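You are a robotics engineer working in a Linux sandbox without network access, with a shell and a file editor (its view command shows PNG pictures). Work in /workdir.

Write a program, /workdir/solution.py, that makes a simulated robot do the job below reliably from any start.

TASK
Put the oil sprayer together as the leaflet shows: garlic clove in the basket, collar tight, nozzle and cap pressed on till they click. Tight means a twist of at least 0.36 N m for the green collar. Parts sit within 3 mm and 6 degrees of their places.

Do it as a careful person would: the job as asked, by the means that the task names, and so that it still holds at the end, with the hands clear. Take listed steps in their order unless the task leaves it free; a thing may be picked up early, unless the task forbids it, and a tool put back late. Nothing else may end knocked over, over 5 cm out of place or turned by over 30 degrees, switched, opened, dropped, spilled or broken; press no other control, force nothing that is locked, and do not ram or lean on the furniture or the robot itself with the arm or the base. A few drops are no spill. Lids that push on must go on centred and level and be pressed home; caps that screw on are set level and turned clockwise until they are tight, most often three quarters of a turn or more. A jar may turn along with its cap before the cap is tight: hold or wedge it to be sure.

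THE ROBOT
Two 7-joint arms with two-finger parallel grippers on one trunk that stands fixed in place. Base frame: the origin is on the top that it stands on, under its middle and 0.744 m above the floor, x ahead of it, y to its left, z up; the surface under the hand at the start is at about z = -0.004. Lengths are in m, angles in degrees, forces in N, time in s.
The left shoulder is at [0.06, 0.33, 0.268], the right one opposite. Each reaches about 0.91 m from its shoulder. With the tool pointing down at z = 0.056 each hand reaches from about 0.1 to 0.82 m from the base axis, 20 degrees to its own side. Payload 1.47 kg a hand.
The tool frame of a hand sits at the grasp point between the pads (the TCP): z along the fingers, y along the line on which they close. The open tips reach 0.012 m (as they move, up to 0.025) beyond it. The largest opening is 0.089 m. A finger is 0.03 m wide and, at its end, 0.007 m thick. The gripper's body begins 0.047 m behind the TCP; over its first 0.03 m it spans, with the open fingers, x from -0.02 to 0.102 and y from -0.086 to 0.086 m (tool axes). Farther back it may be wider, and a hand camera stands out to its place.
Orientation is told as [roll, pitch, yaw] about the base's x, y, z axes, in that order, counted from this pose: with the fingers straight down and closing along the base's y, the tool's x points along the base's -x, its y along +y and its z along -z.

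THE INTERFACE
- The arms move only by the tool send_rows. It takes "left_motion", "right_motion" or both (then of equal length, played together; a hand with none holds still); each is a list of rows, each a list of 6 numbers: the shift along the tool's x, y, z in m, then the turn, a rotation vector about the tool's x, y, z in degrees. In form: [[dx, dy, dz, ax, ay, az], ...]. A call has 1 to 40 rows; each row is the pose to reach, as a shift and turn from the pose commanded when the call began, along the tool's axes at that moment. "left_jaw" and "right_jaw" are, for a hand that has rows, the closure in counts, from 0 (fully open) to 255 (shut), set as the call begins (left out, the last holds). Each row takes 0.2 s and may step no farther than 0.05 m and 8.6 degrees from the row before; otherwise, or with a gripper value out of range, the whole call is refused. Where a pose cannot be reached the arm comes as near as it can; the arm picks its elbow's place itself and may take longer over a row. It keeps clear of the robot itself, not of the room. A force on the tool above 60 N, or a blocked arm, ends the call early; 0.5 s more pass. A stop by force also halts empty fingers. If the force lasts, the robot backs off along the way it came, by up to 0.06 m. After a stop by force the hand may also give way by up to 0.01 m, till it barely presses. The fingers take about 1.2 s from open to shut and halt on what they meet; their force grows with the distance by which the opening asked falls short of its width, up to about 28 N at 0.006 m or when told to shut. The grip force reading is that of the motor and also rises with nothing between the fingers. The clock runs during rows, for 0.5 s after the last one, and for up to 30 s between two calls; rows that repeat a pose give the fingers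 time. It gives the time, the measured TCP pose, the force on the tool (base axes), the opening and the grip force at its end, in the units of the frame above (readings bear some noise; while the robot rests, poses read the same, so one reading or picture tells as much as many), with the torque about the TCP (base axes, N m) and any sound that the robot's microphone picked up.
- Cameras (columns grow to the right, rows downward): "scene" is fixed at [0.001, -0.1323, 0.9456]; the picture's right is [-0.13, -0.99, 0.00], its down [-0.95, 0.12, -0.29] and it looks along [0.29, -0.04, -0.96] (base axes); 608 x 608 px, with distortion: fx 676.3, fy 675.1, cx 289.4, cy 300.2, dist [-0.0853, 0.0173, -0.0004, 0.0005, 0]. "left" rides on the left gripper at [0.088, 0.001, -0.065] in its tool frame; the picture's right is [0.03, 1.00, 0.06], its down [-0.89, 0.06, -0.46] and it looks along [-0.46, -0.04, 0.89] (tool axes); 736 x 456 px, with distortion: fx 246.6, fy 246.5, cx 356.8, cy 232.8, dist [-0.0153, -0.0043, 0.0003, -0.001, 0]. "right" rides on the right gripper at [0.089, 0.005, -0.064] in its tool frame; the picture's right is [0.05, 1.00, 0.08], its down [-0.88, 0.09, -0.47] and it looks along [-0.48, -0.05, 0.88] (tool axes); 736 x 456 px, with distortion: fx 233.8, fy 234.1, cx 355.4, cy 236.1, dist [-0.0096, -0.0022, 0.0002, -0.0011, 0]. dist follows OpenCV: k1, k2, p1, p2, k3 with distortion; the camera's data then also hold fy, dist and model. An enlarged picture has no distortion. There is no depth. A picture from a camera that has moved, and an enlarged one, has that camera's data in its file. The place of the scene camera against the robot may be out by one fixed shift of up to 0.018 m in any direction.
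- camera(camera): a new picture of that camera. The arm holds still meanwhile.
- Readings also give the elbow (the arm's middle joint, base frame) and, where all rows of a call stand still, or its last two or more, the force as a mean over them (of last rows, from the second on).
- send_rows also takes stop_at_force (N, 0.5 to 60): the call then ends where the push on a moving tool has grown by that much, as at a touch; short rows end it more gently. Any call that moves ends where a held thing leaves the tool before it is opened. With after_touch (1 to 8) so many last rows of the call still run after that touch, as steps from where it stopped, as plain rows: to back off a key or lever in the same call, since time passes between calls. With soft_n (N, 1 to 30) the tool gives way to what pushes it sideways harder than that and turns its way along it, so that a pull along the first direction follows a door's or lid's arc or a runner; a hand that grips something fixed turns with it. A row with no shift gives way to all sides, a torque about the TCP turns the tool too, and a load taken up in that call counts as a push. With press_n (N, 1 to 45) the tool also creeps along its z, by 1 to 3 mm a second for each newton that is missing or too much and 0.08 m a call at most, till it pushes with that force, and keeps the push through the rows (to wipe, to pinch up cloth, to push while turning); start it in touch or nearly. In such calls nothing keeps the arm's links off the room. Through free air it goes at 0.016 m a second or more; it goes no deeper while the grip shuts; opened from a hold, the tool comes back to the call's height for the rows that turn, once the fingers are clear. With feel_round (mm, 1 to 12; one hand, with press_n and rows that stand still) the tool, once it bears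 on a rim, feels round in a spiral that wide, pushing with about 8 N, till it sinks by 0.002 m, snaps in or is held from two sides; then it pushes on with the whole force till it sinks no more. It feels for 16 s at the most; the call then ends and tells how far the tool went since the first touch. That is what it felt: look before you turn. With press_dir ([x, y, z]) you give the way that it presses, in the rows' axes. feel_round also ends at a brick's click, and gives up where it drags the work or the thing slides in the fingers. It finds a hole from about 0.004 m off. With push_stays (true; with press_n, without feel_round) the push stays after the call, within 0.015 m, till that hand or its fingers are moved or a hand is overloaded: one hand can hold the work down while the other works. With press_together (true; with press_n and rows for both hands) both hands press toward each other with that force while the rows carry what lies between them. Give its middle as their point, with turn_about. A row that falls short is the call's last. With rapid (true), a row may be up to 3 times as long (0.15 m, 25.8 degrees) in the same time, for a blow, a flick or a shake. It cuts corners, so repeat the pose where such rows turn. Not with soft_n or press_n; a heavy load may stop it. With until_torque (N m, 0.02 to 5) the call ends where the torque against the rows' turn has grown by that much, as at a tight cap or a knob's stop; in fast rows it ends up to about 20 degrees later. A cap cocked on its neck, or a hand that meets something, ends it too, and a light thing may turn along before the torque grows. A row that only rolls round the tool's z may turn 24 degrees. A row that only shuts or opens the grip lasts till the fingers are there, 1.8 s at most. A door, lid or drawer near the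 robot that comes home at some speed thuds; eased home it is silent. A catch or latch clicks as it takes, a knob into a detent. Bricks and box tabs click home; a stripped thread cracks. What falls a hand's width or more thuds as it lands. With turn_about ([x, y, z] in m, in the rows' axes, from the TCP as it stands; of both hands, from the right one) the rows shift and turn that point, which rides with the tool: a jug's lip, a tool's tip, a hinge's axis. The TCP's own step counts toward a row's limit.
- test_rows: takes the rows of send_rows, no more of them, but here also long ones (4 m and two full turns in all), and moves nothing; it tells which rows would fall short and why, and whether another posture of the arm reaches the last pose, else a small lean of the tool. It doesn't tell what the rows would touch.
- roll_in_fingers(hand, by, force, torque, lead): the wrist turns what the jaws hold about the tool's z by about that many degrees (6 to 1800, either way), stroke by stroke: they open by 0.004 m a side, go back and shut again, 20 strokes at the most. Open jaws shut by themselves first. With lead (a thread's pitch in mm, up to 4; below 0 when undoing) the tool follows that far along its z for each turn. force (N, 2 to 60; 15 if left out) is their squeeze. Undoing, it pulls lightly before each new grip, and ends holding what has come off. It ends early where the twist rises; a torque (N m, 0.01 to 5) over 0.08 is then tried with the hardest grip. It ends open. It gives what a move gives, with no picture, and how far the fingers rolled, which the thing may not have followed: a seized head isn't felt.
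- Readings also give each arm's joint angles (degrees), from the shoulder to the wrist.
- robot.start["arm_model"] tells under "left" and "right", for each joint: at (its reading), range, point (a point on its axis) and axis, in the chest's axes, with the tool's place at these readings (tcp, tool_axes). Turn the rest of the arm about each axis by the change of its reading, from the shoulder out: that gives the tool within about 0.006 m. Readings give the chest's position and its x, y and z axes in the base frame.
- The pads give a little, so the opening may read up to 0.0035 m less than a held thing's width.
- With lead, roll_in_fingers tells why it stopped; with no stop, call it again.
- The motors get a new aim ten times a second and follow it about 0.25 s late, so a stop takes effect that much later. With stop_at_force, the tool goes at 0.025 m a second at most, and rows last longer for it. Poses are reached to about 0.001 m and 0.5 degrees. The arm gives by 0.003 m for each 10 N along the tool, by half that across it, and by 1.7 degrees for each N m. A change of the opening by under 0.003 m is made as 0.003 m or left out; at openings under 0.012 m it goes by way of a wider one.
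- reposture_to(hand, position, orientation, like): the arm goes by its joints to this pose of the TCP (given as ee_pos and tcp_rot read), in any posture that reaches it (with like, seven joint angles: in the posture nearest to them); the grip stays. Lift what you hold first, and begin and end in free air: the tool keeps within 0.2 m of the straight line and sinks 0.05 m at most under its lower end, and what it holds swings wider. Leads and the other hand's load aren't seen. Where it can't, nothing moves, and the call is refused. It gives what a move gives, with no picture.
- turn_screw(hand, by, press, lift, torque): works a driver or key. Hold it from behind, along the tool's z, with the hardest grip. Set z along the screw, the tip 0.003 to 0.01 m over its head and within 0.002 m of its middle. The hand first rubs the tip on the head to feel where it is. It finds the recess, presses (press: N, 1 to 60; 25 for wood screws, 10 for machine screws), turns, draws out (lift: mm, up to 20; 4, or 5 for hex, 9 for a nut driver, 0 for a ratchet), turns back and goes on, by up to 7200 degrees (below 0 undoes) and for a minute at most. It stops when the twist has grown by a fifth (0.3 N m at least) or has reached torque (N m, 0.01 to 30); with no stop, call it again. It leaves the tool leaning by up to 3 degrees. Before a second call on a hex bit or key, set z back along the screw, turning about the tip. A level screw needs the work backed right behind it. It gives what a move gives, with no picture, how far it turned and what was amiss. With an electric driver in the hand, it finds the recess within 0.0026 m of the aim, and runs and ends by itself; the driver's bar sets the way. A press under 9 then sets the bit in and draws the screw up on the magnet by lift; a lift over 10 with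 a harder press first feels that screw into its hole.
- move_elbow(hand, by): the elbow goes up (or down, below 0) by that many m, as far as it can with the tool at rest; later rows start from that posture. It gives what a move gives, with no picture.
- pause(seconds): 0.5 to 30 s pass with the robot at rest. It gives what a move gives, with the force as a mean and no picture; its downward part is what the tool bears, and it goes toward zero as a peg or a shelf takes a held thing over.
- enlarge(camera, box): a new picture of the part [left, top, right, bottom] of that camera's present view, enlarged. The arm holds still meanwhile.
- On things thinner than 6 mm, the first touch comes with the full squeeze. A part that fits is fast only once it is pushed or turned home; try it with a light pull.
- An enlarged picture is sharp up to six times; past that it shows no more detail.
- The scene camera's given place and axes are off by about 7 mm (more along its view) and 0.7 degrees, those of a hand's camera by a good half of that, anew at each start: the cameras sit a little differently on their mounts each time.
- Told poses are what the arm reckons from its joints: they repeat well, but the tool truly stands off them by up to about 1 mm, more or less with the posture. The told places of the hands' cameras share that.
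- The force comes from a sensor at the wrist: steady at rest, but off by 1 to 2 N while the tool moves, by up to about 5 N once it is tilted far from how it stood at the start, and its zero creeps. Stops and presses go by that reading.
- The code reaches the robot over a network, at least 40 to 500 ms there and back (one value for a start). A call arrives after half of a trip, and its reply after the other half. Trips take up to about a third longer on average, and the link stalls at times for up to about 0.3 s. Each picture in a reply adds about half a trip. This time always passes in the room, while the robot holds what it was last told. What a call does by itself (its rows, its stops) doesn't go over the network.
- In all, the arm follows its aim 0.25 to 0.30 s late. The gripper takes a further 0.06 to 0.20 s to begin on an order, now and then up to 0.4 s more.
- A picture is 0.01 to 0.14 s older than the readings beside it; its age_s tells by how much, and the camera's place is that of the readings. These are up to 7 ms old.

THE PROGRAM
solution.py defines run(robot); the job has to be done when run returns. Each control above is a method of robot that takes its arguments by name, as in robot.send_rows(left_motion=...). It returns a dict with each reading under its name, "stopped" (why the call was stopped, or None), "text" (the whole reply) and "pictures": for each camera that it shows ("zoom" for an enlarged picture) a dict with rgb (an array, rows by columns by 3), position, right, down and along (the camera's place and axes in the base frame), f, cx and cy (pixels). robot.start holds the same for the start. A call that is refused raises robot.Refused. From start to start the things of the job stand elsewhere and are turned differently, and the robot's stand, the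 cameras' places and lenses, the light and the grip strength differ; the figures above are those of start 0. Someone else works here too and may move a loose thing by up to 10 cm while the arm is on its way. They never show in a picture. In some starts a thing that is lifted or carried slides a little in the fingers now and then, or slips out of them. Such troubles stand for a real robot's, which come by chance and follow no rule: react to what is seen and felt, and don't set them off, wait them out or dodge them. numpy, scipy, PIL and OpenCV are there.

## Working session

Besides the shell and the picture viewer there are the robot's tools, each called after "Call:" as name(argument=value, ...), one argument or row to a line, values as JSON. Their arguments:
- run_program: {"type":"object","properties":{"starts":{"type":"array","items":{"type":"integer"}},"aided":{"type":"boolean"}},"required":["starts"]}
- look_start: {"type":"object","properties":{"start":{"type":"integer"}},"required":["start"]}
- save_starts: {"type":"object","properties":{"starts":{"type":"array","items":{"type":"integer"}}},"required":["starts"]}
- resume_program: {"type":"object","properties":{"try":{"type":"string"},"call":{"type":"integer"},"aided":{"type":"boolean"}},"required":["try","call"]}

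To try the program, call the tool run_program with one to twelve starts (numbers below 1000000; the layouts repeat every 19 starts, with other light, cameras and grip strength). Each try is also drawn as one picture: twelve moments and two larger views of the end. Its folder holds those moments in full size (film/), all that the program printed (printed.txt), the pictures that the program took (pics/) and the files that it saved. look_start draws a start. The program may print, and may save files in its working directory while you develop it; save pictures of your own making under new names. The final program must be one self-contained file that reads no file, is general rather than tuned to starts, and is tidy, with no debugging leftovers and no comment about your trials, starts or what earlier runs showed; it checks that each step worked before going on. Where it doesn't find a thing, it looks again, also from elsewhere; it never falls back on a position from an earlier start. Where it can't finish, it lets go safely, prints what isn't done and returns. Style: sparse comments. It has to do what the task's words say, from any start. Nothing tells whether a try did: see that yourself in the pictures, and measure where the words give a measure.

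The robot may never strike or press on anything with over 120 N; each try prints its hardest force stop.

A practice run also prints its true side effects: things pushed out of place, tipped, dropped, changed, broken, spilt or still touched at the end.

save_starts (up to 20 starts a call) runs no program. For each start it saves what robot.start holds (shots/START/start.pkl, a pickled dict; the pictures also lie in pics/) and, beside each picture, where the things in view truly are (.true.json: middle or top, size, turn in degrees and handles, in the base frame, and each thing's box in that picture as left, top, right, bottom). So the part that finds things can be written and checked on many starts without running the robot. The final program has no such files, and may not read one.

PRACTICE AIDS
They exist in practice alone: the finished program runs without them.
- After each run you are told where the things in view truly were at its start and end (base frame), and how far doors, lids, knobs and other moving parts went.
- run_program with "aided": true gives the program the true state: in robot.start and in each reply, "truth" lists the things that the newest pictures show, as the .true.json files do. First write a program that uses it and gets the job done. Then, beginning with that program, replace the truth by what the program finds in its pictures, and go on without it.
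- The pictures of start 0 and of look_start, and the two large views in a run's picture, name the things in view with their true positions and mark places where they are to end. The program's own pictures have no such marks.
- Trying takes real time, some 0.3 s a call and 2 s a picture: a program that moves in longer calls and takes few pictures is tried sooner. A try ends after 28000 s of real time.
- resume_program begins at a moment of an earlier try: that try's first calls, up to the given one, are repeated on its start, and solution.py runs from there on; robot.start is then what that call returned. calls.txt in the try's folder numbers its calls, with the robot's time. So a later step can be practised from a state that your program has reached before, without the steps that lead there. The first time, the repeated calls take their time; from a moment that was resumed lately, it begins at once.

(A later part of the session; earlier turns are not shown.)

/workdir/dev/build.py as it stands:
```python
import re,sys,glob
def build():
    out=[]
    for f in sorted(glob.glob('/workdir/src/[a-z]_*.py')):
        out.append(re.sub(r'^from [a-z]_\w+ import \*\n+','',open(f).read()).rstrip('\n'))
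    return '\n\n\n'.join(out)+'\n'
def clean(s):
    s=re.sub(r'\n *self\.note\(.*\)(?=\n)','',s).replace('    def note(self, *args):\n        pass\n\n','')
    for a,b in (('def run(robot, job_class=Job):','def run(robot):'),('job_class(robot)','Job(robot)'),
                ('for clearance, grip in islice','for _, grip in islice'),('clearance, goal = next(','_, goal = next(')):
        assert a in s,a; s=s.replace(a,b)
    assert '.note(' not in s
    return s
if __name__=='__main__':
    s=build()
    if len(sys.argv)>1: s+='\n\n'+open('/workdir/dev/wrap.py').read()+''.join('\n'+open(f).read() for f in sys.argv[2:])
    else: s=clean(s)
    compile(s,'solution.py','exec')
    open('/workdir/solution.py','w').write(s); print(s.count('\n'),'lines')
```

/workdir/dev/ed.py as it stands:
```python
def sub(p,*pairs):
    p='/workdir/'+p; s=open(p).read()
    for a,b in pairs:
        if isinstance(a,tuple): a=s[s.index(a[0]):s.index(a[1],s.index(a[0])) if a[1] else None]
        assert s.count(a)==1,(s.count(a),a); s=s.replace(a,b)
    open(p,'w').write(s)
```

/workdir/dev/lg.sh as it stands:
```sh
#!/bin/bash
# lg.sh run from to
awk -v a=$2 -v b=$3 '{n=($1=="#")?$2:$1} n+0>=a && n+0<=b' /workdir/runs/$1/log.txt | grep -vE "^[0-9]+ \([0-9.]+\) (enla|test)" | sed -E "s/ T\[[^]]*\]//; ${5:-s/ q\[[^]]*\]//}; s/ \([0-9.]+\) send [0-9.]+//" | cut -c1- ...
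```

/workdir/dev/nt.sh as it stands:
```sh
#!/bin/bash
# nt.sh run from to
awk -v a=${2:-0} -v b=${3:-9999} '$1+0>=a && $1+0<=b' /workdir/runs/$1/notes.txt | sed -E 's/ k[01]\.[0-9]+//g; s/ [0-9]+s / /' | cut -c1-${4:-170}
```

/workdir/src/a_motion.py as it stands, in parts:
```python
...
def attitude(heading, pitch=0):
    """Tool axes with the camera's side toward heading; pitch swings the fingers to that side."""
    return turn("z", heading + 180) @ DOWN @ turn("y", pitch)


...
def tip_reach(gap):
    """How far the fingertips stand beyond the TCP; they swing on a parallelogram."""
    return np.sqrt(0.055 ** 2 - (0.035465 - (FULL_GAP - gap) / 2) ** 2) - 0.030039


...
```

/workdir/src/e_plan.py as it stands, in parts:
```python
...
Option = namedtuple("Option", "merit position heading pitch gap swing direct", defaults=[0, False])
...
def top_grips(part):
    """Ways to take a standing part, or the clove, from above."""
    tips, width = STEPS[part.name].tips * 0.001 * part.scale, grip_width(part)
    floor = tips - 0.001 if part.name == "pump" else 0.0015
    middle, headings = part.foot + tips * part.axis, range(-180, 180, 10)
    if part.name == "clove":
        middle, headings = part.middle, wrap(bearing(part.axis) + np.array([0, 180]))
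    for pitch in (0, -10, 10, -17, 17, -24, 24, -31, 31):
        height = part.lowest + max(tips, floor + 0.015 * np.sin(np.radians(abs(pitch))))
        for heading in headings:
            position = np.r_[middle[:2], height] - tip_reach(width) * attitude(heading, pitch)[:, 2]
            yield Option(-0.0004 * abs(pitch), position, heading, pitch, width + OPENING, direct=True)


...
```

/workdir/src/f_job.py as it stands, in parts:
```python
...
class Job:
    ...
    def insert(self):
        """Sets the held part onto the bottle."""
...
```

```bash
cd /workdir && cat src/c_part.py
```

```text
from b_view import *

# Sections of the round parts as (radius, height) in mm: out along the foot, up the outside, down the inside.
SECTIONS = {
    "bottle": [(0, 0), (29, 0), (29, 90), (21, 102), (21, 118), (17.1, 118), (17.1, 4), (0, 4)],
    "basket": [(0, 0), (15.5, 0), (16.5, 1), (16.5, 104), (20.1, 104), (20.1, 107), (15.1, 107), (14, 106),
               (14, 2), (0, 2)],
    "clove": [(0, 0), (3, 1.2), (5.5, 4), (7.3, 8), (7.8, 12), (7.3, 16), (5.5, 20), (3, 22.8), (0, 24)],
    "seal": [(8.4, 0), (13.5, 0), (13.5, 6), (20.5, 6), (20.5, 11), (9.6, 11), (8.4, 9.8)],
    "pump": [(0, 0), (7, 0), (8, 1), (8, 40), (19.5, 40), (19.5, 42), (7.5, 42), (7.5, 56.2), (6.7, 57), (3, 57),
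             (3, 70), (2, 71), (0, 71)],
    "collar": [(22, 0), (26, 0), (26, 24), (25, 25), (17.5, 25), (17.5, 31), (16.5, 32), (12.8, 32), (12.8, 25),
               (8.5, 25), (8.5, 21), (22, 21)],
    "nozzle": [(3.2, 0), (8, 0), (8, 15.5), (6.5, 17), (0, 17), (0, 10), (3.2, 10)],
    "cap": [(18.5, 0), (21, 0), (21, 37), (19, 39), (0, 39), (0, 36), (18.5, 36)],
    "washer": [(4, 0), (10.8, 0), (10.8, 4.7), (4, 4.7)],
}
# Ranges of red over green, blue over green and lightness, in log steps from white.
COLOURS = {
    "bottle": [(-0.12, 0.14), (-0.5, -0.12), (-1.2, -0.4)],
    "basket": [(0.0, 0.32), (-0.4, 0.08), (-1.3, -0.2)],
    "clove": [(0.0, 0.14), (-0.3, -0.08), (-0.65, 0.0)],
    "seal": [(-0.7, -0.15), (0.2, 0.7), (-1.2, 0.0)],
    "pump": [(-0.06, 0.1), (-0.13, 0.08), (-0.7, 0.3)],
    "collar": [(-0.4, -0.04), (-0.6, -0.15), (-1.3, -0.5)],
    "nozzle": [(-0.4, 0.05), (-0.6, -0.16), (-1.3, -0.6)],
    "cap": [(-0.05, 0.32), (-0.4, 0.1), (-1.2, 0.2)],
    "washer": [(-0.05, 0.4), (-1.2, -0.25), (-1.0, 0.3)],
}


class Part:
    """A solid of revolution, with the place of its foot and the direction of its axis."""

    def __init__(self, name, scale=1.0, foot=np.zeros(3), axis=UP):
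        self.name, self.scale, self.foot, self.axis = name, scale, np.array(foot), unit(np.array(axis))
        self.section = np.array(SECTIONS[name]) * 0.001 * scale
        self.radius, self.height = self.section.max(0)
        self.sides = np.roll(self.section, -1, 0) - self.section
        self.normals = unit(self.sides[:, ::-1] * [1, -1])
        self.middle = self.foot + self.axis * self.height / 2
        self.top = self.foot + self.axis * self.height
        self.tilt = np.degrees(np.arccos(np.clip(self.axis[2], -1, 1)))
        self.lowest = self.foot[2] + np.min(self.section @ [-np.hypot(*self.axis[:2]), self.axis[2]])
        self.highest = self.foot[2] + np.max(self.section @ [np.hypot(*self.axis[:2]), self.axis[2]])
        self.sole = self.foot if self.tilt < 25 else np.r_[self.middle[:2], self.lowest]

    def moved(self, shift, rotation=np.eye(3), pivot=None, growth=1.0):
        pivot = self.middle if pivot is None else pivot
        foot = pivot + shift + growth * rotation @ (self.foot - pivot)
        return Part(self.name, self.scale * growth, foot, rotation @ self.axis)

    def frame(self, eye):
        across = unit(np.cross(self.axis, eye - self.foot + [1e-7, 2e-7, 0]))
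        return np.column_stack([np.cross(across, self.axis), across, self.axis])

    def hides(self, points, eye):
        """Whether the part lies between each point and the eye."""
        frame = self.frame(eye)
        (x, y, z), (dx, dy, dz) = ((points - self.foot) @ frame).T[..., None], ((eye - points) @ frame).T[..., None]
        nr, nz = self.normals.T
        level = np.sum(self.normals * self.section, 1) - nz * z
        a = nr ** 2 * (dx ** 2 + dy ** 2) - (nz * dz) ** 2 + 1e-15
        b = nr ** 2 * (x * dx + y * dy) + level * nz * dz
        root = np.sqrt(np.maximum(b ** 2 - a * (nr ** 2 * (x ** 2 + y ** 2) - level ** 2), 0))
        t = np.array([-b - root, -b + root]) / a
        r, h = np.hypot(x + t * dx, y + t * dy) - self.section[:, 0], z + t * dz - self.section[:, 1]
        along = (r * self.sides[:, 0] + h * self.sides[:, 1]) / np.sum(self.sides ** 2, 1)
        return ((t > 0) & (t < 1) & (along >= 0) & (along <= 1) & (np.abs(r * nr + h * nz) < 1e-6)).any((0, 2))

    def rings(self, section, spacing):
        """Points round each (radius, height): the ring's number, the angle (rad), and the point in own axes."""
        counts = np.ceil(2 * np.pi * np.maximum(section[:, 0] - 0.0005, 0) / spacing).astype(int)
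        ring = np.repeat(np.arange(len(section)), counts)
        angle = 2 * np.pi * (np.arange(len(ring)) + 0.5) / counts[ring]
        return ring, angle, revolve(section[ring], angle)

    def outline(self, eye, spacing, others=()):
        """Points on the edges seen from the eye, with their directions and weights."""
        frame = self.frame(eye)
        ex, _, ez = (eye - self.foot) @ frame
        before, (r, z) = np.roll(self.normals, 1, 0), self.section.T
        ring, angle, points = self.rings(self.section + 5e-5 * (before + self.normals), spacing)
        faces = [n[ring, 0] * (ex * np.cos(angle) - r[ring]) + n[ring, 1] * (ez - z[ring]) > 0
                 for n in (before, self.normals)]
        sharp = np.sum(before * self.normals, 1) < 0.8
        weights = np.where(faces[0] != faces[1], 1.0, 0.4 * sharp[ring] * faces[0])
        directions = np.column_stack([-np.sin(angle), np.cos(angle), 0 * angle])
        cos = (r - self.normals[:, 1] * (ez - z) / (self.normals[:, 0] + 1e-9)) / ex
        counts = np.round(np.linalg.norm(self.sides, axis=1) / spacing).astype(int)
        counts *= 2 * ((np.abs(cos) < 1) & (self.normals[:, 0] > 0))
        side = np.repeat(np.arange(len(r)), counts)
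        number = np.arange(len(side))
        angle = np.arccos(cos[side]) * (-1) ** number
        share = (number % counts[side] + 0.5) / counts[side]
        flanks = self.section[side] + self.sides[side] * share[:, None] + 5e-5 * self.normals[side]
        points = self.foot + np.vstack([points, revolve(flanks, angle)]) @ frame.T
        directions = np.vstack([directions, revolve(unit(self.sides[side]), angle)]) @ frame.T
        sight = points - eye
        apparent = np.linalg.norm(np.cross(directions, sight), axis=1) / np.sum(sight ** 2, 1)
        weights = np.r_[weights, np.ones(len(side))] * apparent * np.linalg.norm(self.middle - eye)
        for part in (self, *others):
            weights[weights > 0] *= ~part.hides(points[weights > 0], eye)
        return points[weights > 0], directions[weights > 0], weights[weights > 0] * spacing

    def skin(self, spacing):
        """Points spread over the surface."""
        lengths = np.r_[0, np.cumsum(np.linalg.norm(self.sides, axis=1))]
        steps = np.arange(spacing / 2, lengths[-1], spacing)
        side = np.searchsorted(lengths, steps) - 1
        section = self.section[side] + unit(self.sides[side]) * (steps - lengths[side])[:, None]
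        return self.foot + self.rings(section + 5e-5 * self.normals[side], spacing)[2] @ self.frame(UP).T


def revolve(section, angle):
    return np.column_stack([section[:, 0] * np.cos(angle), section[:, 0] * np.sin(angle), section[:, 1]])


def picture_normals(view, points, directions):
    return unit(view.project(points + 1e-4 * directions) - view.project(points))[:, ::-1] * [1, -1]


def edge_pull(view, points, directions, reach):
    """For each point: how far off (px) the picture's edges within reach (m) lie, and how clear they are."""
    zoom = view.pixels_per_m(points.mean(0))
    reach, blur = max(0.7, reach * zoom), max(0.7, 0.00018 * zoom)
    normals = picture_normals(view, points, directions)
    steps = np.arange(-int(3 * reach + 3 * blur), int(3 * reach + 3 * blur) + 1)
    lines = view.project(points)[:, None] + steps[:, None] * normals[:, None]
    aside = normals[:, None, ::-1] * [1, -1] * max(0.7, 0.0003 * zoom)
    profile = np.mean([tone(sample(view.rgb, lines + n * aside)) for n in range(-2, 3)], 0)
    slope = np.linalg.norm(ndimage.gaussian_filter1d(profile, blur, 1, order=1), axis=2) * 2.5 * np.hypot(blur, 1)
    left, middle, right = slope[:, :-2], slope[:, 1:-1], slope[:, 2:]
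    peak = (middle > left) & (middle >= right)
    place = steps[1:-1] + np.where(peak, 0.5 * (right - left) / np.maximum(2 * middle - left - right, 1e-9), 0)
    pull = peak * middle ** 3 / (middle ** 2.5 + FAINT_EDGE ** 2.5) * np.exp(-0.5 * (place / reach) ** 2)
    total = pull.sum(1) + 1e-9
    return np.sum(pull * place, 1) / total, total / (total + 0.15), normals


def fit(part, views, freedoms, pivot=None, others=(), reach=0.0015):
    """Draws the part onto the pictures' edges.

    Each freedom is a likely size of change: shift, turn about the pivot (rad) and growth.
    """
    pivot = part.foot if pivot is None else pivot
    freedoms, x, now = np.array(freedoms, float), np.zeros(len(freedoms)), part
    for spread in np.r_[np.geomspace(reach, 0.0004, 8), 0.0004, 0.0004]:
        normal, rhs = np.eye(len(x)), -x
        for view in views:
            points, directions, weights = now.outline(view.origin, 0.0015, others)
            seen = view.shows(points, 0.001)
            if seen.sum() < 8:
                continue
            points, weights = points[seen], weights[seen]
            offset, clear, normals = edge_pull(view, points, directions[seen], spread)
            arms = points - pivot - x @ freedoms[:, :3]
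            motion = freedoms[:, None, :3] + np.cross(freedoms[:, None, 3:6], arms) + freedoms[:, None, 6:] * arms
            jac = np.sum((view.project(points + 0.01 * motion) - view.project(points)) * normals, 2) / 0.01
            doubt = np.hypot(0.4, 0.00025 * view.pixels_per_m(now.middle))
            trust = clear * weights / 0.015 / doubt ** 2
            normal, rhs = normal + (jac * trust) @ jac.T, rhs + jac @ (trust * offset)
        x = x + np.linalg.solve(normal, rhs)
        change = x @ freedoms
        now = part.moved(change[:3], Rotation.from_rotvec(change[3:6]).as_matrix(), pivot, 1 + change[6])
    return now


def freedoms(shift, tilt=(0, 0, 0), growth=0.003, axes=np.eye(3)):
    """Independent changes along and about the given axes; tilt is in degrees."""
    basis = np.eye(7)
    basis[:3, :3] = basis[3:6, 3:6] = axes.T
    return basis * np.r_[shift, np.radians(tilt), growth][:, None]


def match(part, views, shifts, others=(), cell=0.002, spacing=0.0015):
    """How well the part's outline follows the pictures' edges after each of the shifts."""
    agreement, length, whole = np.zeros(len(shifts)), np.zeros(len(shifts)), 1e-9
    extent = np.linalg.norm(shifts, axis=1).max() + part.radius + part.height / 2
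    for view in views:
        zoom = view.pixels_per_m(part.middle)
        if (np.abs(view.project(part.middle) - view.size / 2) > view.size / 2 + zoom * extent / 2).any():
            continue
        points, directions, weights = part.outline(view.origin, spacing, others)
        if len(points) < 5:
            continue
        nx, ny = picture_normals(view, points, directions).T
        x, y, z = (np.float32((points - view.origin) @ axis)[:, None] + np.float32(shifts @ axis)
                   for axis in view.axes.T)
        scale = view.f / np.maximum(z, 0.01)
        blur = float(2 ** np.clip(np.round(np.log2(0.4 * cell * zoom)), 0, 2) * 1.2)
        field = cv2.remap(view.edges(blur), x * scale + float(view.middle[0]), y * scale + float(view.middle[1]),
                          cv2.INTER_LINEAR)
        agreement += (weights * (nx * nx - ny * ny)) @ field[..., 0] + (weights * 2 * nx * ny) @ field[..., 1]
        length += weights @ field[..., 2]
        whole = max(whole, weights.sum())
    return agreement / (length + whole * min(1.0, 0.15 * len(views)))


def grid(reach, cell, axes=np.eye(3)[:2]):
    steps = np.arange(-round(reach / cell), round(reach / cell)) * cell
    return (steps[:, None, None] * axes[0] + steps[:, None] * axes[1]).reshape(-1, 3)


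def shades(rgb):
    return tone(rgb) @ [[1, 0, 1 / 3], [-1, -1, 1 / 3], [0, 1, 1 / 3]]


def colour(part, views, others=()):
    skin, tones = part.skin(part.radius / 4), [np.zeros((1, 3))]
    for view in views:
        seen = skin[view.shows(skin)]
        for other in (part, *others):
            seen = seen[~other.hides(seen, view.origin)]
        if len(seen):
            tones.append(sample(view.rgb, view.project(seen)[None])[0])
    return np.median(shades(np.vstack(tones)), 0)


def roughness(part, views):
    """How clearly close pictures show edges on the part's top, which is plain; its other end is not."""
    radii = part.section[part.section[:, 1] == part.height, 0]
    radii = np.arange(1.2 * radii.min() + 0.001, radii.max() - 0.0018, 0.001)
    points = part.top + part.rings(np.column_stack([radii, 0 * radii]), 0.001)[2] @ part.frame(UP).T
    facing = [view for view in views
              if len(points) and view.pixels_per_m(part.top) > 2400 and unit(view.origin - part.top) @ part.axis > 0.25]
    edges = [np.hypot(*sample(view.edges(2.4), view.project(points)[None]).T[:2]) for view in facing]
    return np.mean([np.percentile(edge, 90) for edge in edges] or [0])
```

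```bash
cd /workdir && cat src/d_scene.py; cat dev/ed.py
```

```text
from c_part import *

AREA = np.array([[0.08, -0.78], [0.62, 0.30]])
TILES = [np.array([x, y]) for x in np.arange(0.13, 0.56, 0.064) for y in np.arange(-0.72, 0.2, 0.064)]
# Tilts at which the parts come to rest when they fall over.
FALLEN = {"bottle": [90], "basket": [88], "seal": [180], "pump": [73, 120], "collar": [90, 180],
          "nozzle": [90, 180], "cap": [90, 180]}


def edge_agreement(views, levels, cell):
    """How well the pictures' edges agree when they are laid on a plane at each of the levels."""
    shape, layers = tuple(np.round((AREA[1] - AREA[0]) / cell).astype(int)), []
    pictures = [np.dstack([cv2.GaussianBlur(view.rgb, (0, 0), 1.2), 255 * view.open_mask()]) for view in views]
    for level in levels:
        total, (own, count) = np.zeros(shape + (6,), np.float32), np.zeros((2,) + shape, np.float32)
        for view, picture in zip(views, pictures):
            flat = view.flatten(picture, np.r_[AREA[0], level], cell, shape)
            tones, seen = tone(flat[..., :3]), cv2.erode(flat[..., 3], None) == 255
            slope = np.dstack([cv2.Sobel(tones, -1, *d, scale=0.35) for d in ((1, 0), (0, 1))])
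            power = np.einsum("ijk,ijk->ij", slope, slope)
            gain = seen / (power + 0.15 ** 2)
            total += slope * np.sqrt(gain)[..., None]
            own += power * gain
            count += seen
        layers.append(cv2.blur((np.sum(total ** 2, 2) - own) / (count * (count - 1) + 4), (3, 3)))
    return np.array(layers)


def raised_edges(views, table, cell=0.002):
    """Points of edges above the table, but for those that edges farther along the lines of sight explain."""
    levels = table + np.arange(0, 0.125, 0.003)
    agreement = edge_agreement(views, levels, cell)
    best, level = agreement.max(0), levels[agreement.argmax(0)]
    raised = (level > table + 0.008) & (best > 0.42) & (best > agreement[:2].max(0) + 0.15)
    raised = ndimage.binary_propagation(raised & (best > 0.56), mask=raised) & (best > 0.9 * cv2.dilate(best, None))
    tops = np.column_stack([AREA[0] + cell * np.argwhere(raised), level[raised]])
    lead = np.zeros(len(tops))
    for view in views:
        sight = (tops - view.origin)[:, None]
        line = view.origin + sight / sight[..., 2:] * (levels - view.origin[2])[:, None]
        x, y, z = np.moveaxis((line - np.r_[AREA[0], table]) / [cell, cell, 0.003], 2, 0)
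        rivals = ndimage.map_coordinates(agreement, [z, x, y], order=1) * (levels < tops[:, 2:] - 0.02)
        lead += view.shows(tops, 0.0025) * (0.55 * best[raised] - rivals.max(1))
    return tops[cKDTree(tops[lead > 0]).query(tops)[0] < 0.012]


def leaflet_faces(features, table):
    """Points on the leaflets that lean back along the table's far side."""
    lean = np.tan(np.radians(25))
    x, y, z = (features - table * UP)[(features[:, 2] > table + 0.03) & (features[:, 0] > 0.35)].T
    front, points = x - lean * z, [np.zeros((0, 3))]
    for at in np.arange(*AREA[:, 1], 0.008) if len(x) > 30 else ():
        near = np.argsort(np.abs(y - at))[:30]
        heights = np.r_[0.003, 0.01:0.28:0.01]
        points.append(np.column_stack([np.median(front[near]) + lean * heights, 0 * heights + at, table + heights]))
    return np.vstack(points)


def columns(tops, table):
    """The points, each with others below it down to the table."""
    points = np.vstack([tops - drop * UP for drop in np.arange(0, 0.35, 0.015)])
    return points[points[:, 2] > table]


def robot_posts():
    circle = np.array([toward(heading) for heading in range(-120, 121, 8)])
    return np.vstack([[x, y, 0.33] + radius * circle
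                      for x, y, radius in ((0.06, -0.33, 0.063), (0.06, 0.33, 0.063), (0.0, -0.014, 0.07))])


def leaning(tilt, heading):
    return turn("yz", [tilt, heading])[:, 2]


def directions(tilts, step):
    return [leaning(tilt, heading) for tilt in tilts
            for heading in np.arange(0, 359, 360 / max(1, round(360 / step * np.sin(np.radians(tilt)))))]


class Scene:
    """Where the parts and the other things are."""

    def __init__(self):
        self.table = self.white = None
        self.scale = 1.0
        self.parts = {}
        self.guesses = {}  # likely places of the parts that have been disturbed
        self.stack = ["bottle"]
        self.tight = False
        self.site = None  # where the bottle is to stand
        self.fixtures = self.felt = np.zeros((0, 3))

    def cloud(self, without=()):
        return np.vstack([self.fixtures, self.felt] + [part.skin(0.005) for part in self.others(*without)])

    def others(self, *names):
        return [part for name, part in self.parts.items() if name not in names]

    def group(self, name):
        return self.stack if name in self.stack else [name]

    def update(self, part):
        """Notes where a part is; what is assembled moves as one."""
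        self.parts[part.name] = part
        for other in map(self.parts.get, self.group(part.name)):
            self.parts[other.name] = other.moved((part.middle - other.middle) * [1, 1, 0])

    def add(self, part):
        self.stack.append(part.name)
        self.update(part)

    def resting(self, name, spot, axis, scale=None):
        part = Part(name, scale or self.scale, axis=axis)
        return part.moved(np.r_[spot[:2] - part.middle[:2], self.table - part.lowest])

    def judge(self, part, views, others=(), shaded=False):
        """How well edges and colour bear the part out; from about 0.3 on it is there."""
        low, high = np.array(COLOURS[part.name]).T
        seen = colour(part, views, others) - self.white
        off = np.maximum(np.maximum(low - seen, seen - high) - shaded * np.array([0.08, 0.12, 1]), 0)
        return match(part, views, np.zeros((1, 3)), others)[0] - off @ [1.5, 1.5, 0.5]

    def peaks(self, name, views, spots, axes, lifts=(0,), cell=0.002, scale=None):
        """The best poses of a part on the table round the spots, best first."""
        shifts, found = grid(0.032, cell), []
        for spot in spots:
            poses = [self.resting(name, spot, axis, scale).moved(lift * UP) for axis in axes for lift in lifts]
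            spacing = (2 * poses[0].radius + poses[0].height) / 14
            scores = np.array([match(pose, views, shifts, (), cell, spacing) for pose in poses])
            best = scores.max(0).reshape(round(len(shifts) ** 0.5), -1)
            for i in np.flatnonzero((best == ndimage.maximum_filter(best, round(0.026 / cell))) & (best > 0.05)):
                found.append((best.flat[i], poses[scores[:, i].argmax()].moved(shifts[i])))
        return sorted(found, key=first, reverse=True)

    def measure(self, views, features):
        """Takes the light's colour, the table's height and the size of the parts from the first pictures."""
        seen = shades(np.vstack([view.rgb[::8, ::8].reshape(-1, 3) for view in views]))
        self.white = np.median(seen[seen[:, 2] >= np.percentile(seen[:, 2], 70)], 0)
        low = features[features[:, 2] < 0.02, 2]
        self.table = np.median(low[np.abs(low - np.median(low)) < 0.005])
        tall = [peak for name in ("basket", "bottle") for scale in (0.92, 0.96, 1.0, 1.04, 1.08)
                for peak in self.peaks(name, views, TILES, [UP], cell=0.004, scale=scale)[:1]]
        sized = [fit(part, views, freedoms([0.003, 0.003, 0.0003], growth=0.03), reach=0.003) for _, part in tall]
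        self.scale = max(sized, key=lambda part: self.judge(part, views)).scale

    def candidates(self, name, views):
        axes = [toward(heading) for heading in range(0, 180, 36)] if name == "clove" else [UP]
        lifts = (0, 0.005) if name in ("pump", "basket") else (0,)
        scale, growth = (1.0, 0.05) if name == "washer" else (self.scale, 0.003)
        play = freedoms([0.002, 0.002, 0.0015], [0, 0, 20], growth)
        peaks = self.peaks(name, views, TILES, axes, lifts, scale=scale)[:8 if name in ("clove", "nozzle") else 3]
        parts = [fit(part, views, play, part.middle) for _, part in peaks]
        return [(self.judge(part, views), part) for part in parts]

    def fallen(self, name, views):
        """Where the part may lie if it has fallen over."""
        step = 10 if Part(name).height > 0.1 else 15 if name == "pump" else 30
        peaks = []
        for _, part in self.peaks(name, views, TILES, directions([0] + FALLEN[name], step), cell=0.004):
            if len(peaks) < 12 and all(np.linalg.norm(part.middle - other.middle) > 0.02 for other in peaks):
                peaks.append(part)
        return [self.any_pose(part, views) for part in sorted(peaks, key=lambda part: -self.judge(part, views))[:4]]

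    def any_pose(self, part, views):
        """The score and the pose of the part near its supposed place, however it lies or leans there."""
        name, spot, found = part.name, [part.middle], []
        for tilt in [0] + FALLEN[name]:
            for _, start in self.peaks(name, views, spot, directions([tilt], 10))[:1]:
                play = freedoms([0.002, 0.002, 0.001], [1, 1, 10])
                found += [(0, fit(start.moved(0, turn("z", by)), views, play, start.middle)) for by in (0, 180)]
        for _, start in self.peaks(name, views, spot, directions(range(10, 180, 16), 16), (0, 0.008), 0.004)[:2]:
            found.append((-0.03, fit(start, views, freedoms([0.003] * 3, [8] * 3), start.middle, reach=0.003)))
        return max(((bias + self.judge(pose, views) - 0.4 * max(roughness(pose, views) - 0.35, 0), pose)
                    for bias, pose in found), key=first, default=(0, part))

    def undisturbed(self, score, part):
        before = self.parts.get(part.name, part)
        return score > 0.32 and part.name not in self.guesses and np.linalg.norm(part.middle - before.middle) < 0.006

    def survey(self, views, features):
        """Finds the bottle and the loose parts anew; a washer that looks like the clove is told apart."""
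        if self.table is None:
            self.measure(views, features)
        names = [name for name in SECTIONS if name not in self.stack[1:]]
        candidates, found = [], {}
        for name in names:
            upright = self.candidates(name, views)
            loose = name in FALLEN and len(self.group(name)) == 1
            if loose and not any(self.undisturbed(*candidate) for candidate in upright):
                self.guesses[name] = []
                upright += self.fallen(name, views)
            candidates += upright
        for score, part in sorted(candidates, key=first, reverse=True):
            guesses = self.guesses.get(part.name, [])
            taken = any(np.linalg.norm((part.middle - other.middle)[:2]) < 0.6 * (part.radius + other.radius)
                        for other in [*found.values(), *guesses])
            if not taken and score > {"clove": 0.2, "washer": 0.36}.get(part.name, 0.22):
                found.setdefault(part.name, part)
                guesses.append(part)
        for name in names:
            if name in found:
                self.update(found[name])
            elif len(self.group(name)) == 1:
                self.parts.pop(name, None)
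        tops = raised_edges(views, self.table)
        for part in self.parts.values():
            tops = tops[cKDTree(part.skin(0.003)[:, :2]).query(tops[:, :2])[0] > 0.008]
        tops[tops[:, 2] > self.table + 0.07, 2] += 0.02
        self.fixtures = np.vstack([columns(np.vstack([tops, robot_posts()]), self.table),
                                   leaflet_faces(features, self.table)])

    def locate(self, poses, shifts, views, play, others=(), pivot=None):
        """The part as the pictures show it near the poses, of which the first is the likeliest, and its score."""
        scores = np.array([match(pose, views, shifts, others) for pose in poses])
        starts = [poses[i].moved(shifts[scores[i].argmax()]) for i in np.argsort(-scores.max(1))[:6]]
        parts = [fit(start, views, play, pivot, others) for start in poses[:1] + starts]
        scores = np.array([self.judge(part, views, others, shaded=True) for part in parts])
        best = np.argmax(scores - [0.3 * np.linalg.norm(part.axis - poses[0].axis) for part in parts])
        return parts[best], scores[best]

    def locate_held(self, part, view):
        """A held part may have slid along the fingers or tipped; one held by a thin rim also sideways."""
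        position, axes, gap = view.hand
        pivot = position + axes[:, 2] * (tip_reach(gap) - 0.006)
        thin, soft = part.name in ("basket", "seal"), part.name in ("clove", "seal")
        poses = [part.moved(0, Rotation.from_rotvec(axes @ [roll, pitch, 0], degrees=True).as_matrix(), pivot)
                 for roll in ((0, -4, 4) if thin else (0,)) for pitch in (0, -2, 2, -5, 5, -9, 9, -14, 14)]
        sideways = 4 if thin else 1
        shifts = np.mgrid[0:1, -sideways:sideways + 1, -9:10].reshape(3, -1).T * 0.001 @ axes.T
        play = freedoms([0.0005, 0.001, 0.002], [2 if thin else 0.3, 2, 0.3], 0.02 if soft else 0.003, axes)
        return self.locate(poses, shifts, [view], play, pivot=pivot)
def sub(p,*pairs):
    p='/workdir/'+p; s=open(p).read()
    for a,b in pairs:
        if isinstance(a,tuple): a=s[s.index(a[0]):s.index(a[1],s.index(a[0])) if a[1] else None]
        assert s.count(a)==1,(s.count(a),a); s=s.replace(a,b)
    open(p,'w').write(s)
```

```bash
cd /workdir && cat > /tmp/e.py <<'EOF'
import sys; sys.path.insert(0,'/workdir/dev')
from ed import sub
sub('src/e_plan.py',(('        height = part.lowest + max(tips, floor + 0.015','            yield Option(-0.0004'),
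'''        slope = np.sin(np.radians(abs(pitch))) + 1e-9
        across = np.clip(0.015 - (tips - floor) / slope, 0, 0.009)
        height = part.lowest + max(tips, floor + (0.015 - across) * slope)
        offset = [-np.sign(pitch) * across, 0, tip_reach(width)]
        for heading in headings:
            position = np.r_[middle[:2], height] - attitude(heading, pitch) @ offset
'''),('"""Ways to take a standing part, or the clove, from above."""','"""Ways to take a standing part, or the clove, from above; a leaning hand grips near its lower corners."""'))
EOF
python /tmp/e.py && python dev/build.py dev dev/x_seal.py
```

```text
1806 lines
```

Call:
run_program(
  starts=[99,114,63,54],
  aided=true,
)

```text
start 99: the program ran to its end; ended at 405 s after 263 calls; force stops 1, the hardest at 70 N; side effects: none; picture: runs/036_start99/film.png
truly, at the start (base frame, m): garlic oil bottle middle [0.213, -0.194, 0.06], turned 109.0 degrees; infuser basket middle [0.409, -0.057, 0.054], turned 155.0 degrees; peeled garlic clove middle [0.27, -0.069, 0.007], turned 5.0 degrees; blue seal middle [0.325, -0.394, 0.005], turned 177.0 degrees; white pump middle [0.397, -0.185, 0.036], turned 45.0 degrees; green collar middle [0.188, -0.261, 0.016], turned 32.0 degrees; green nozzle middle [0.319, -0.317, 0.008], turned -168.0 degrees; steel cap middle [0.334, -0.245, 0.02], turned 94.0 degrees; threaded spindle middle [0.396, 0.109, 0.058], turned 98.0 degrees; oil sprayer leaflet middle [0.55, -0.194, 0.136], turned -95.0 degrees; pump holder middle [0.345, -0.052, 0.011], turned -95.0 degrees; spindle holder middle [0.396, 0.109, 0.015], turned -82.0 degrees; black thumb nut middle [0.327, 0.091, 0.009], turned 102.0 degrees; bronze washer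 middle [0.274, 0.085, 0.002], turned -111.0 degrees; red hand grip middle [0.409, 0.199, 0.006], turned -118.0 degrees; pasta press leaflet middle [0.586, 0.254, 0.136], turned -95.0 degrees
truly, at the end (base frame, m): garlic oil bottle middle [0.213, -0.194, 0.06], turned 109.0 degrees; infuser basket middle [0.409, -0.057, 0.054], turned 155.0 degrees; peeled garlic clove middle [0.27, -0.069, 0.007], turned 5.0 degrees; blue seal middle [0.25, -0.661, 0.005], turned 15.0 degrees; white pump middle [0.397, -0.185, 0.036], turned 45.0 degrees; green collar middle [0.188, -0.261, 0.016], turned 32.0 degrees; green nozzle middle [0.319, -0.317, 0.008], turned -168.0 degrees; steel cap middle [0.334, -0.245, 0.02], turned 94.0 degrees; gas ring leaflet middle [0.497, -0.639, 0.136], turned -92.0 degrees; pasta press stand middle [0.335, 0.32, 0.04], turned -95.0 degrees; fettuccine die middle [0.262, 0.436, 0.008], turned -124.0 degrees; pasta press leaflet middle [0.586, 0.254, 0.136], turned -95.0 degrees; bronze press head middle [0.315, 0.181, 0.014], turned 59.0 degrees; red hand grip middle [0.409, 0.199, 0.006], turned -118.0 degrees; threaded spindle middle [0.396, 0.109, 0.058], turned 98.0 degrees

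start 114: the program ran to its end; ended at 104 s after 42 calls; force stops 0; side effects: none; picture: runs/036_start114/film.png
truly, at the start (base frame, m): garlic oil bottle middle [0.246, -0.009, 0.055], turned 112.0 degrees; infuser basket middle [0.225, -0.135, 0.049], turned 9.0 degrees; peeled garlic clove middle [0.364, -0.38, 0.003], turned -146.0 degrees; blue seal middle [0.25, -0.31, 0.001], turned -92.0 degrees; white pump middle [0.308, -0.199, 0.031], turned -4.0 degrees; green collar middle [0.332, -0.261, 0.012], turned 171.0 degrees; green nozzle middle [0.44, 0.006, 0.004], turned 148.0 degrees; steel cap middle [0.2, -0.405, 0.015], turned -159.0 degrees; gas ring leaflet middle [0.48, -0.672, 0.12], turned -96.0 degrees; threaded spindle middle [0.403, 0.063, 0.054], turned 116.0 degrees; oil sprayer leaflet middle [0.54, -0.242, 0.12], turned -95.0 degrees; spindle holder middle [0.403, 0.063, 0.011], turned -64.0 degrees; pasta press leaflet middle [0.569, 0.204, 0.12], turned -89.0 degrees; pump holder middle [0.372, -0.103, 0.007], turned -113.0 degrees; black thumb nut middle [0.326, 0.05, 0.005], turned 100.0 degrees; red hand grip middle [0.378, 0.15, 0.003], turned -95.0 degrees
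truly, at the end (base frame, m): garlic oil bottle middle [0.246, -0.009, 0.055], turned 112.0 degrees; infuser basket middle [0.225, -0.135, 0.049], turned 9.0 degrees; peeled garlic clove middle [0.364, -0.38, 0.003], turned -146.0 degrees; blue seal middle [0.246, -0.314, 0.001], turned -97.0 degrees; white pump middle [0.308, -0.199, 0.031], turned -4.0 degrees; green collar middle [0.332, -0.261, 0.012], turned 171.0 degrees; green nozzle middle [0.44, 0.006, 0.004], turned 148.0 degrees; steel cap middle [0.2, -0.405, 0.015], turned -159.0 degrees; gas ring leaflet middle [0.48, -0.672, 0.12], turned -96.0 degrees; fettuccine die middle [0.288, 0.433, 0.003], turned -101.0 degrees; pasta press stand middle [0.337, 0.285, 0.037], turned -95.0 degrees; white piston middle [0.32, 0.551, 0.011], turned -72.0 degrees; oil sprayer leaflet middle [0.54, -0.242, 0.12], turned -95.0 degrees; pasta press leaflet middle [0.569, 0.204, 0.12], turned -89.0 degrees

start 63: the program ran to its end; ended at 228 s after 96 calls; force stops 0; side effects: none; picture: runs/036_start63/film.png
truly, at the start (base frame, m): garlic oil bottle middle [0.206, -0.14, 0.05], turned 159.0 degrees; infuser basket middle [0.395, -0.058, 0.045], turned -47.0 degrees; peeled garlic clove middle [0.287, -0.217, -0.001], turned 54.0 degrees; blue seal middle [0.242, 0.0, -0.003], turned -109.0 degrees; white pump middle [0.229, -0.251, 0.027], turned -98.0 degrees; green collar middle [0.314, -0.381, 0.007], turned 97.0 degrees; green nozzle middle [0.35, -0.319, 0.0], turned -61.0 degrees; steel cap middle [0.2, -0.341, 0.011], turned 99.0 degrees; oil sprayer leaflet middle [0.528, -0.237, 0.13], turned -95.0 degrees; threaded spindle middle [0.39, 0.034, 0.043], turned 65.0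 degrees; pump holder middle [0.324, -0.093, 0.003], turned -95.0 degrees; spindle holder middle [0.39, 0.034, 0.006], turned -115.0 degrees; gas ring leaflet middle [0.46, -0.706, 0.13], turned -98.0 degrees; black thumb nut middle [0.318, 0.073, 0.0], turned 79.0 degrees; red hand grip middle [0.372, 0.146, -0.002], turned -80.0 degrees; pasta press leaflet middle [0.568, 0.211, 0.13], turned -95.0 degrees
truly, at the end (base frame, m): garlic oil bottle middle [0.206, -0.14, 0.05], turned 159.0 degrees; infuser basket middle [0.395, -0.058, 0.045], turned -47.0 degrees; peeled garlic clove middle [0.287, -0.217, -0.001], turned 54.0 degrees; blue seal middle [0.27, -0.451, -0.003], turned 17.0 degrees; white pump middle [0.229, -0.251, 0.027], turned -98.0 degrees; green collar middle [0.314, -0.381, 0.007], turned 97.0 degrees; green nozzle middle [0.35, -0.319, 0.0], turned -61.0 degrees; steel cap middle [0.2, -0.341, 0.011], turned 99.0 degrees; gas ring leaflet middle [0.46, -0.706, 0.13], turned -98.0 degrees; fettuccine die middle [0.294, 0.448, 0.0], turned -138.0 degrees; white piston middle [0.278, 0.515, 0.007], turned -87.0 degrees; pasta press stand middle [0.318, 0.279, 0.036], turned -95.0 degrees; oil sprayer leaflet middle [0.528, -0.237, 0.13], turned -95.0 degrees; pasta press leaflet middle [0.568, 0.211, 0.13], turned -95.0 degrees

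start 54: the program ran to its end; ended at 177 s after 81 calls; force stops 0; side effects: none; picture: runs/036_start54/film.png
truly, at the start (base frame, m): garlic oil bottle middle [0.271, -0.215, 0.059], turned -105.0 degrees; infuser basket middle [0.263, -0.125, 0.054], turned 88.0 degrees; peeled garlic clove middle [0.453, -0.258, 0.006], turned -60.0 degrees; blue seal middle [0.323, -0.328, 0.005], turned -111.0 degrees; white pump middle [0.434, -0.143, 0.035], turned 71.0 degrees; green collar middle [0.303, -0.419, 0.015], turned -102.0 degrees; green nozzle middle [0.332, -0.487, 0.008], turned -164.0 degrees; steel cap middle [0.383, -0.463, 0.019], turned 88.0 degrees; threaded spindle middle [0.398, -0.048, 0.059], turned 89.0 degrees; pasta press leaflet middle [0.566, 0.128, 0.132], turned -94.0 degrees; spindle holder middle [0.398, -0.048, 0.015], turned -91.0 degrees; red hand grip middle [0.401, 0.045, 0.006], turned -106.0 degrees; black thumb nut middle [0.33, -0.014, 0.008], turned 92.0 degrees; pump holder middle [0.363, -0.176, 0.028], turned -66.0 degrees; bronze press head middle [0.292, 0.044, 0.014], turned 89.0 degrees; oil sprayer leaflet middle [0.577, -0.315, 0.132], turned -92.0 degrees
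truly, at the end (base frame, m): garlic oil bottle middle [0.271, -0.215, 0.059], turned -105.0 degrees; infuser basket middle [0.263, -0.125, 0.054], turned 88.0 degrees; peeled garlic clove middle [0.453, -0.258, 0.006], turned -60.0 degrees; blue seal middle [0.188, -0.655, 0.005], turned 1.0 degrees; white pump middle [0.434, -0.143, 0.035], turned 71.0 degrees; green collar middle [0.303, -0.419, 0.015], turned -102.0 degrees; green nozzle middle [0.332, -0.487, 0.008], turned -164.0 degrees; steel cap middle [0.383, -0.463, 0.019], turned 88.0 degrees; white piston middle [0.324, 0.429, 0.015], turned -126.0 degrees; fettuccine die middle [0.306, 0.334, 0.008], turned -133.0 degrees; oil sprayer leaflet middle [0.577, -0.315, 0.132], turned -92.0 degrees; gas ring leaflet middle [0.572, -0.766, 0.132], turned -91.0 degrees; pasta press stand middle [0.332, 0.173, 0.037], turned -91.0 degrees; pump holder middle [0.363, -0.176, 0.028], turned -66.0 degrees
```

```bash
cd /workdir && for s in 99 114 63 54; do echo == $s; dev/nt.sh 036_start$s 30 400 | grep -v confirm; done; dev/lg.sh 036_start114 36 42; dev/lg.sh 036_start54 62 81
```

```text
== 99
31 SURVEY table 0.0002 k 1.019 true 0.0000 1.017 missing []
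31 STEP trial
33 grip 0.02155 [327.5 -398.7 29.3] h-70 p-31 g54 s0 D
38 carry 0.025 [296.0 -443.6 23.4] h80 p75 g53 s0
43 held seal tilt 105.9 (106) err[1.7 0.2 0.0] 0.5919 moved[0.1 0.1 -0.2]
48 carry 0.025 [296.2 -563.6 23.2] h81 p75 g53 s0
53 held seal tilt 105.2 (105) err[1.7 -0.7 -0.4] 0.613 moved[-0.9 -0.4 0.1]
55 carry 0.025 [276.1 -682.7 23.0] h81 p75 g53 s0
60 held seal tilt 105.1 (105) err[1.5 -0.6 -0.2] 0.5874 moved[0.7 0.2 -0.2]
66 flipped 180
81 TRY 41 0 0 z -0.2 F 2.0 4.4 gap -0.5 HELD tilt 180 dz -0.3
92 TRY 27 0 0 z 0.1 F 2.4 6.0 gap -1.9 lost
103 TRY 41 -12 0 z -0.1 F 2.0 11.5 gap -16.6 lost
114 TRY 27 -12 0 z -1.5 F 2.4 9.8 gap -5.2 lost
125 TRY 41 -12 7 z -0.3 F 2.1 16.2 gap -17.8 lost
136 TRY 27 -12 7 z -0.1 F 1.8 7.9 gap -5.2 lost
152 TRY 41 -22 7 z -0.3 F 2.0 2.3 gap -41.8 HELD tilt 180 dz -12.1
163 TRY 27 -22 7 z 0.1 F 2.0 10.6 gap -6.7 lost
179 TRY 41 -22 11 z -0.2 F 2.1 4.2 gap -1.4 HELD tilt 180 dz 0.0
195 TRY 27 -22 11 z 0.1 F 1.9 6.3 gap -3.1 HELD tilt 180 dz -0.2
211 TRY 41 -22 13.5 z -0.2 F 2.0 4.4 gap -1.4 HELD tilt 180 dz -0.1
227 TRY 27 -22 13.5 z -0.1 F 2.1 6.2 gap -3.1 HELD tilt 180 dz -0.2
243 TRY 41 -32 12 z -0.2 F 1.9 4.2 gap -1.4 HELD tilt 179 dz -0.1
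259 TRY 27 -32 12 z -0.0 F 1.9 7.0 gap -2.7 HELD tilt 180 dz 0.0
== 114
31 SURVEY table -0.0031 k 0.995 true -0.0040 1.000 missing []
31 STEP trial
33 grip 0.01831 [253.8 -309.4 27.0] h0 p-31 g52 s0 D
38 carry 0.025 [286.6 -503.2 19.6] h60 p75 g52 s0
39 TROUBLE the part slipped out of the fingers
== 63
31 SURVEY table -0.0086 k 0.990 true -0.0080 0.992 missing []
31 STEP trial
34 grip 0.01553 [244.5 3.3 21.7] h50 p-31 g52 s0 D
39 carry 0.025 [251.6 -523.5 14.0] h70 p75 g51 s0
45 held seal tilt 103.6 (104) err[1.7 0.5 0.9] 0.5178 moved[-1.2 0.4 -0.1]
47 carry 0.025 [252.6 -642.6 13.8] h70 p75 g51 s0
52 held seal tilt 103.2 (104) err[1.1 -0.2 1.3] 0.5353 moved[-0.1 -0.1 -0.1]
54 carry 0.02134 [172.7 -582.5 13.7] h71 p75 g51 s0
59 held seal tilt 103.4 (104) err[0.7 -0.1 1.3] 0.5302 moved[-0.2 0.0 -0.1]
65 flipped 104
74 examine seal tilt 179.8 (104) err[-11.0 -2.9 -27.8] 0.5473
76 grip 0.025 [174.7 -571.1 16.2] h-18 p0 g52 s0
81 carry 0.025 [161.9 -574.2 9.1] h-18 p106 g52 s0
84 TROUBLE the right hand met something on its way
84 carry 0.025 [161.6 -574.1 10.9] h-18 p102 g52 s0
== 54
31 grip 0.01458 [327.7 -327.1 29.1] h10 p-31 g53 s0 D
36 carry 0.025 [228.2 -540.5 22.7] h60 p75 g54 s0
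41 held seal tilt 106.3 (106) err[2.2 0.0 1.4] 0.578 moved[-0.5 0.5 -0.0]
43 carry 0.025 [309.1 -620.3 22.4] h60 p75 g54 s0
48 held seal tilt 106.1 (106) err[1.7 0.0 1.4] 0.5731 moved[-0.1 -0.2 -0.1]
50 carry 0.025 [189.0 -660.1 22.3] h60 p75 g54 s0
55 held seal tilt 105.0 (105) err[0.2 0.4 2.8] 0.5491 moved[-1.2 0.1 0.3]
61 flipped 105
70 examine seal tilt 179.8 (105) err[-17.9 -5.6 -24.4] 0.5564
72 grip 0.025 [192.0 -658.1 27.9] h-60 p-30 g54 s96
77 carry 0.025 [175.7 -664.3 18.0] h10 p76 g52 s0
78 TROUBLE the part slipped out of the fingers
# 36 confirm seal k0.977 tilt 0.0 (0) err[0.7 0.5 1.4] 0.6747
37 r [255.3 -309.0 27.6] [0.3 -30.9 179.7] F[0.1 0.5 0.7] g52.8   seal 250 -310 1 y-92.0 t0
38 r [256.1 -309.1 28.7] [0.5 -30.9 179.7] F[-0.6 -0.2 5.3] g39.6   seal 250 -310 2 y-95.0 t2
# 38 carry 0.025 [286.6 -503.2 19.6] h60 p75 g52 s0
39 r [255.6 -309.6 47.4] [-0.1 -30.8 179.9] F[0.0 0.7 0.2] g24.8 row 2: the held thing left the tool  seal 246 -314 1 y-97.0 t0
# 39 TROUBLE the part slipped out of the fingers
40 r [255.6 -309.3 47.1] [-0.1 -30.9 180.0] F[0.0 0.5 0.4] g36.4   seal 246 -314 1 y-97.0 t0
41 r [255.0 -309.5 300.2] [-0.1 -30.8 -180.0] F[-0.1 0.5 0.5] g36.9   seal 246 -314 1 y-97.0 t0
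42 r [319.6 -529.8 300.1] [0.0 0.1 89.9] F[0.2 0.2 0.2] g36.9   seal 246 -314 1 y-97.0 t0
62 r [189.5 -659.4 229.4] [0.1 74.8 -119.3] F[-0.6 0.3 -0.3] g53.2   seal 200 -640 29 y-20.0 t105
63 r [179.3 -655.0 229.3] [0.0 0.1 179.4] F[0.0 -0.2 -0.1] g30.4   seal 200 -640 29 y-20.0 t105
64 r [156.4 -646.0 229.8] [0.0 0.1 42.5] F[-0.1 0.3 -0.1] g30.4   seal 200 -640 29 y-20.0 t105
65 r [149.1 -643.8 230.0] [-0.1 0.1 4.3] F[-0.2 0.0 -0.2] g30.4   seal 200 -640 29 y-20.0 t105
67 r [221.4 -685.4 230.6] [0.2 -0.2 114.2] F[-0.3 -0.2 0.1] g30.4   seal 200 -640 29 y-20.0 t105
69 r [234.8 -605.0 229.5] [0.2 0.2 -135.6] F[-0.5 -0.1 -0.1] g30.4   seal 200 -640 29 y-20.0 t105
# 70 examine seal k1.014 tilt 179.8 (105) err[-17.9 -5.6 -24.4] 0.5564
71 r [192.4 -658.1 230.1] [0.1 -30.3 119.9] F[-0.5 -0.1 -0.6] g53.2   seal 200 -640 29 y-20.0 t105
# 72 grip 0.025 [192.0 -658.1 27.9] h-60 p-30 g54 s96
# 73 confirm seal k1.013 tilt 179.8 (105) err[9.7 -16.0 -24.6] 0.5783
74 r [192.7 -658.2 57.1] [-0.3 -29.9 120.2] F[-0.3 0.1 -0.3] g53.2   seal 200 -640 29 y-20.0 t105
# 75 confirm seal k1.006 tilt 179.8 (105) err[9.4 -16.0 -24.8] 0.638
76 r [191.5 -657.8 27.7] [0.1 -29.7 120.1] F[-0.6 0.0 -0.4] g53.2   seal 200 -640 29 y-20.0 t105
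77 r [191.4 -658.3 29.3] [0.1 -29.6 120.0] F[-1.0 -0.4 2.3] g40.4   seal 190 -656 5 y2.0 t177
# 77 carry 0.025 [175.7 -664.3 18.0] h10 p76 g52 s0
78 r [191.7 -658.0 59.4] [0.2 -29.8 119.8] F[-0.3 -0.6 0.0] g2.0 row 2: the held thing left the tool  seal 188 -655 5 y1.0 t180
# 78 TROUBLE the part slipped out of the fingers
79 r [191.8 -657.9 59.1] [0.2 -29.9 119.8] F[-0.4 -0.2 -0.2] g14.0   seal 188 -655 5 y1.0 t180
80 r [191.7 -657.4 300.8] [0.2 -29.9 119.9] F[-0.4 -0.3 -0.4] g14.0   seal 188 -655 5 y1.0 t180
81 r [320.1 -530.7 300.1] [0.0 0.2 89.9] F[-0.4 -0.3 0.0] g14.0   seal 188 -655 5 y1.0 t180
```

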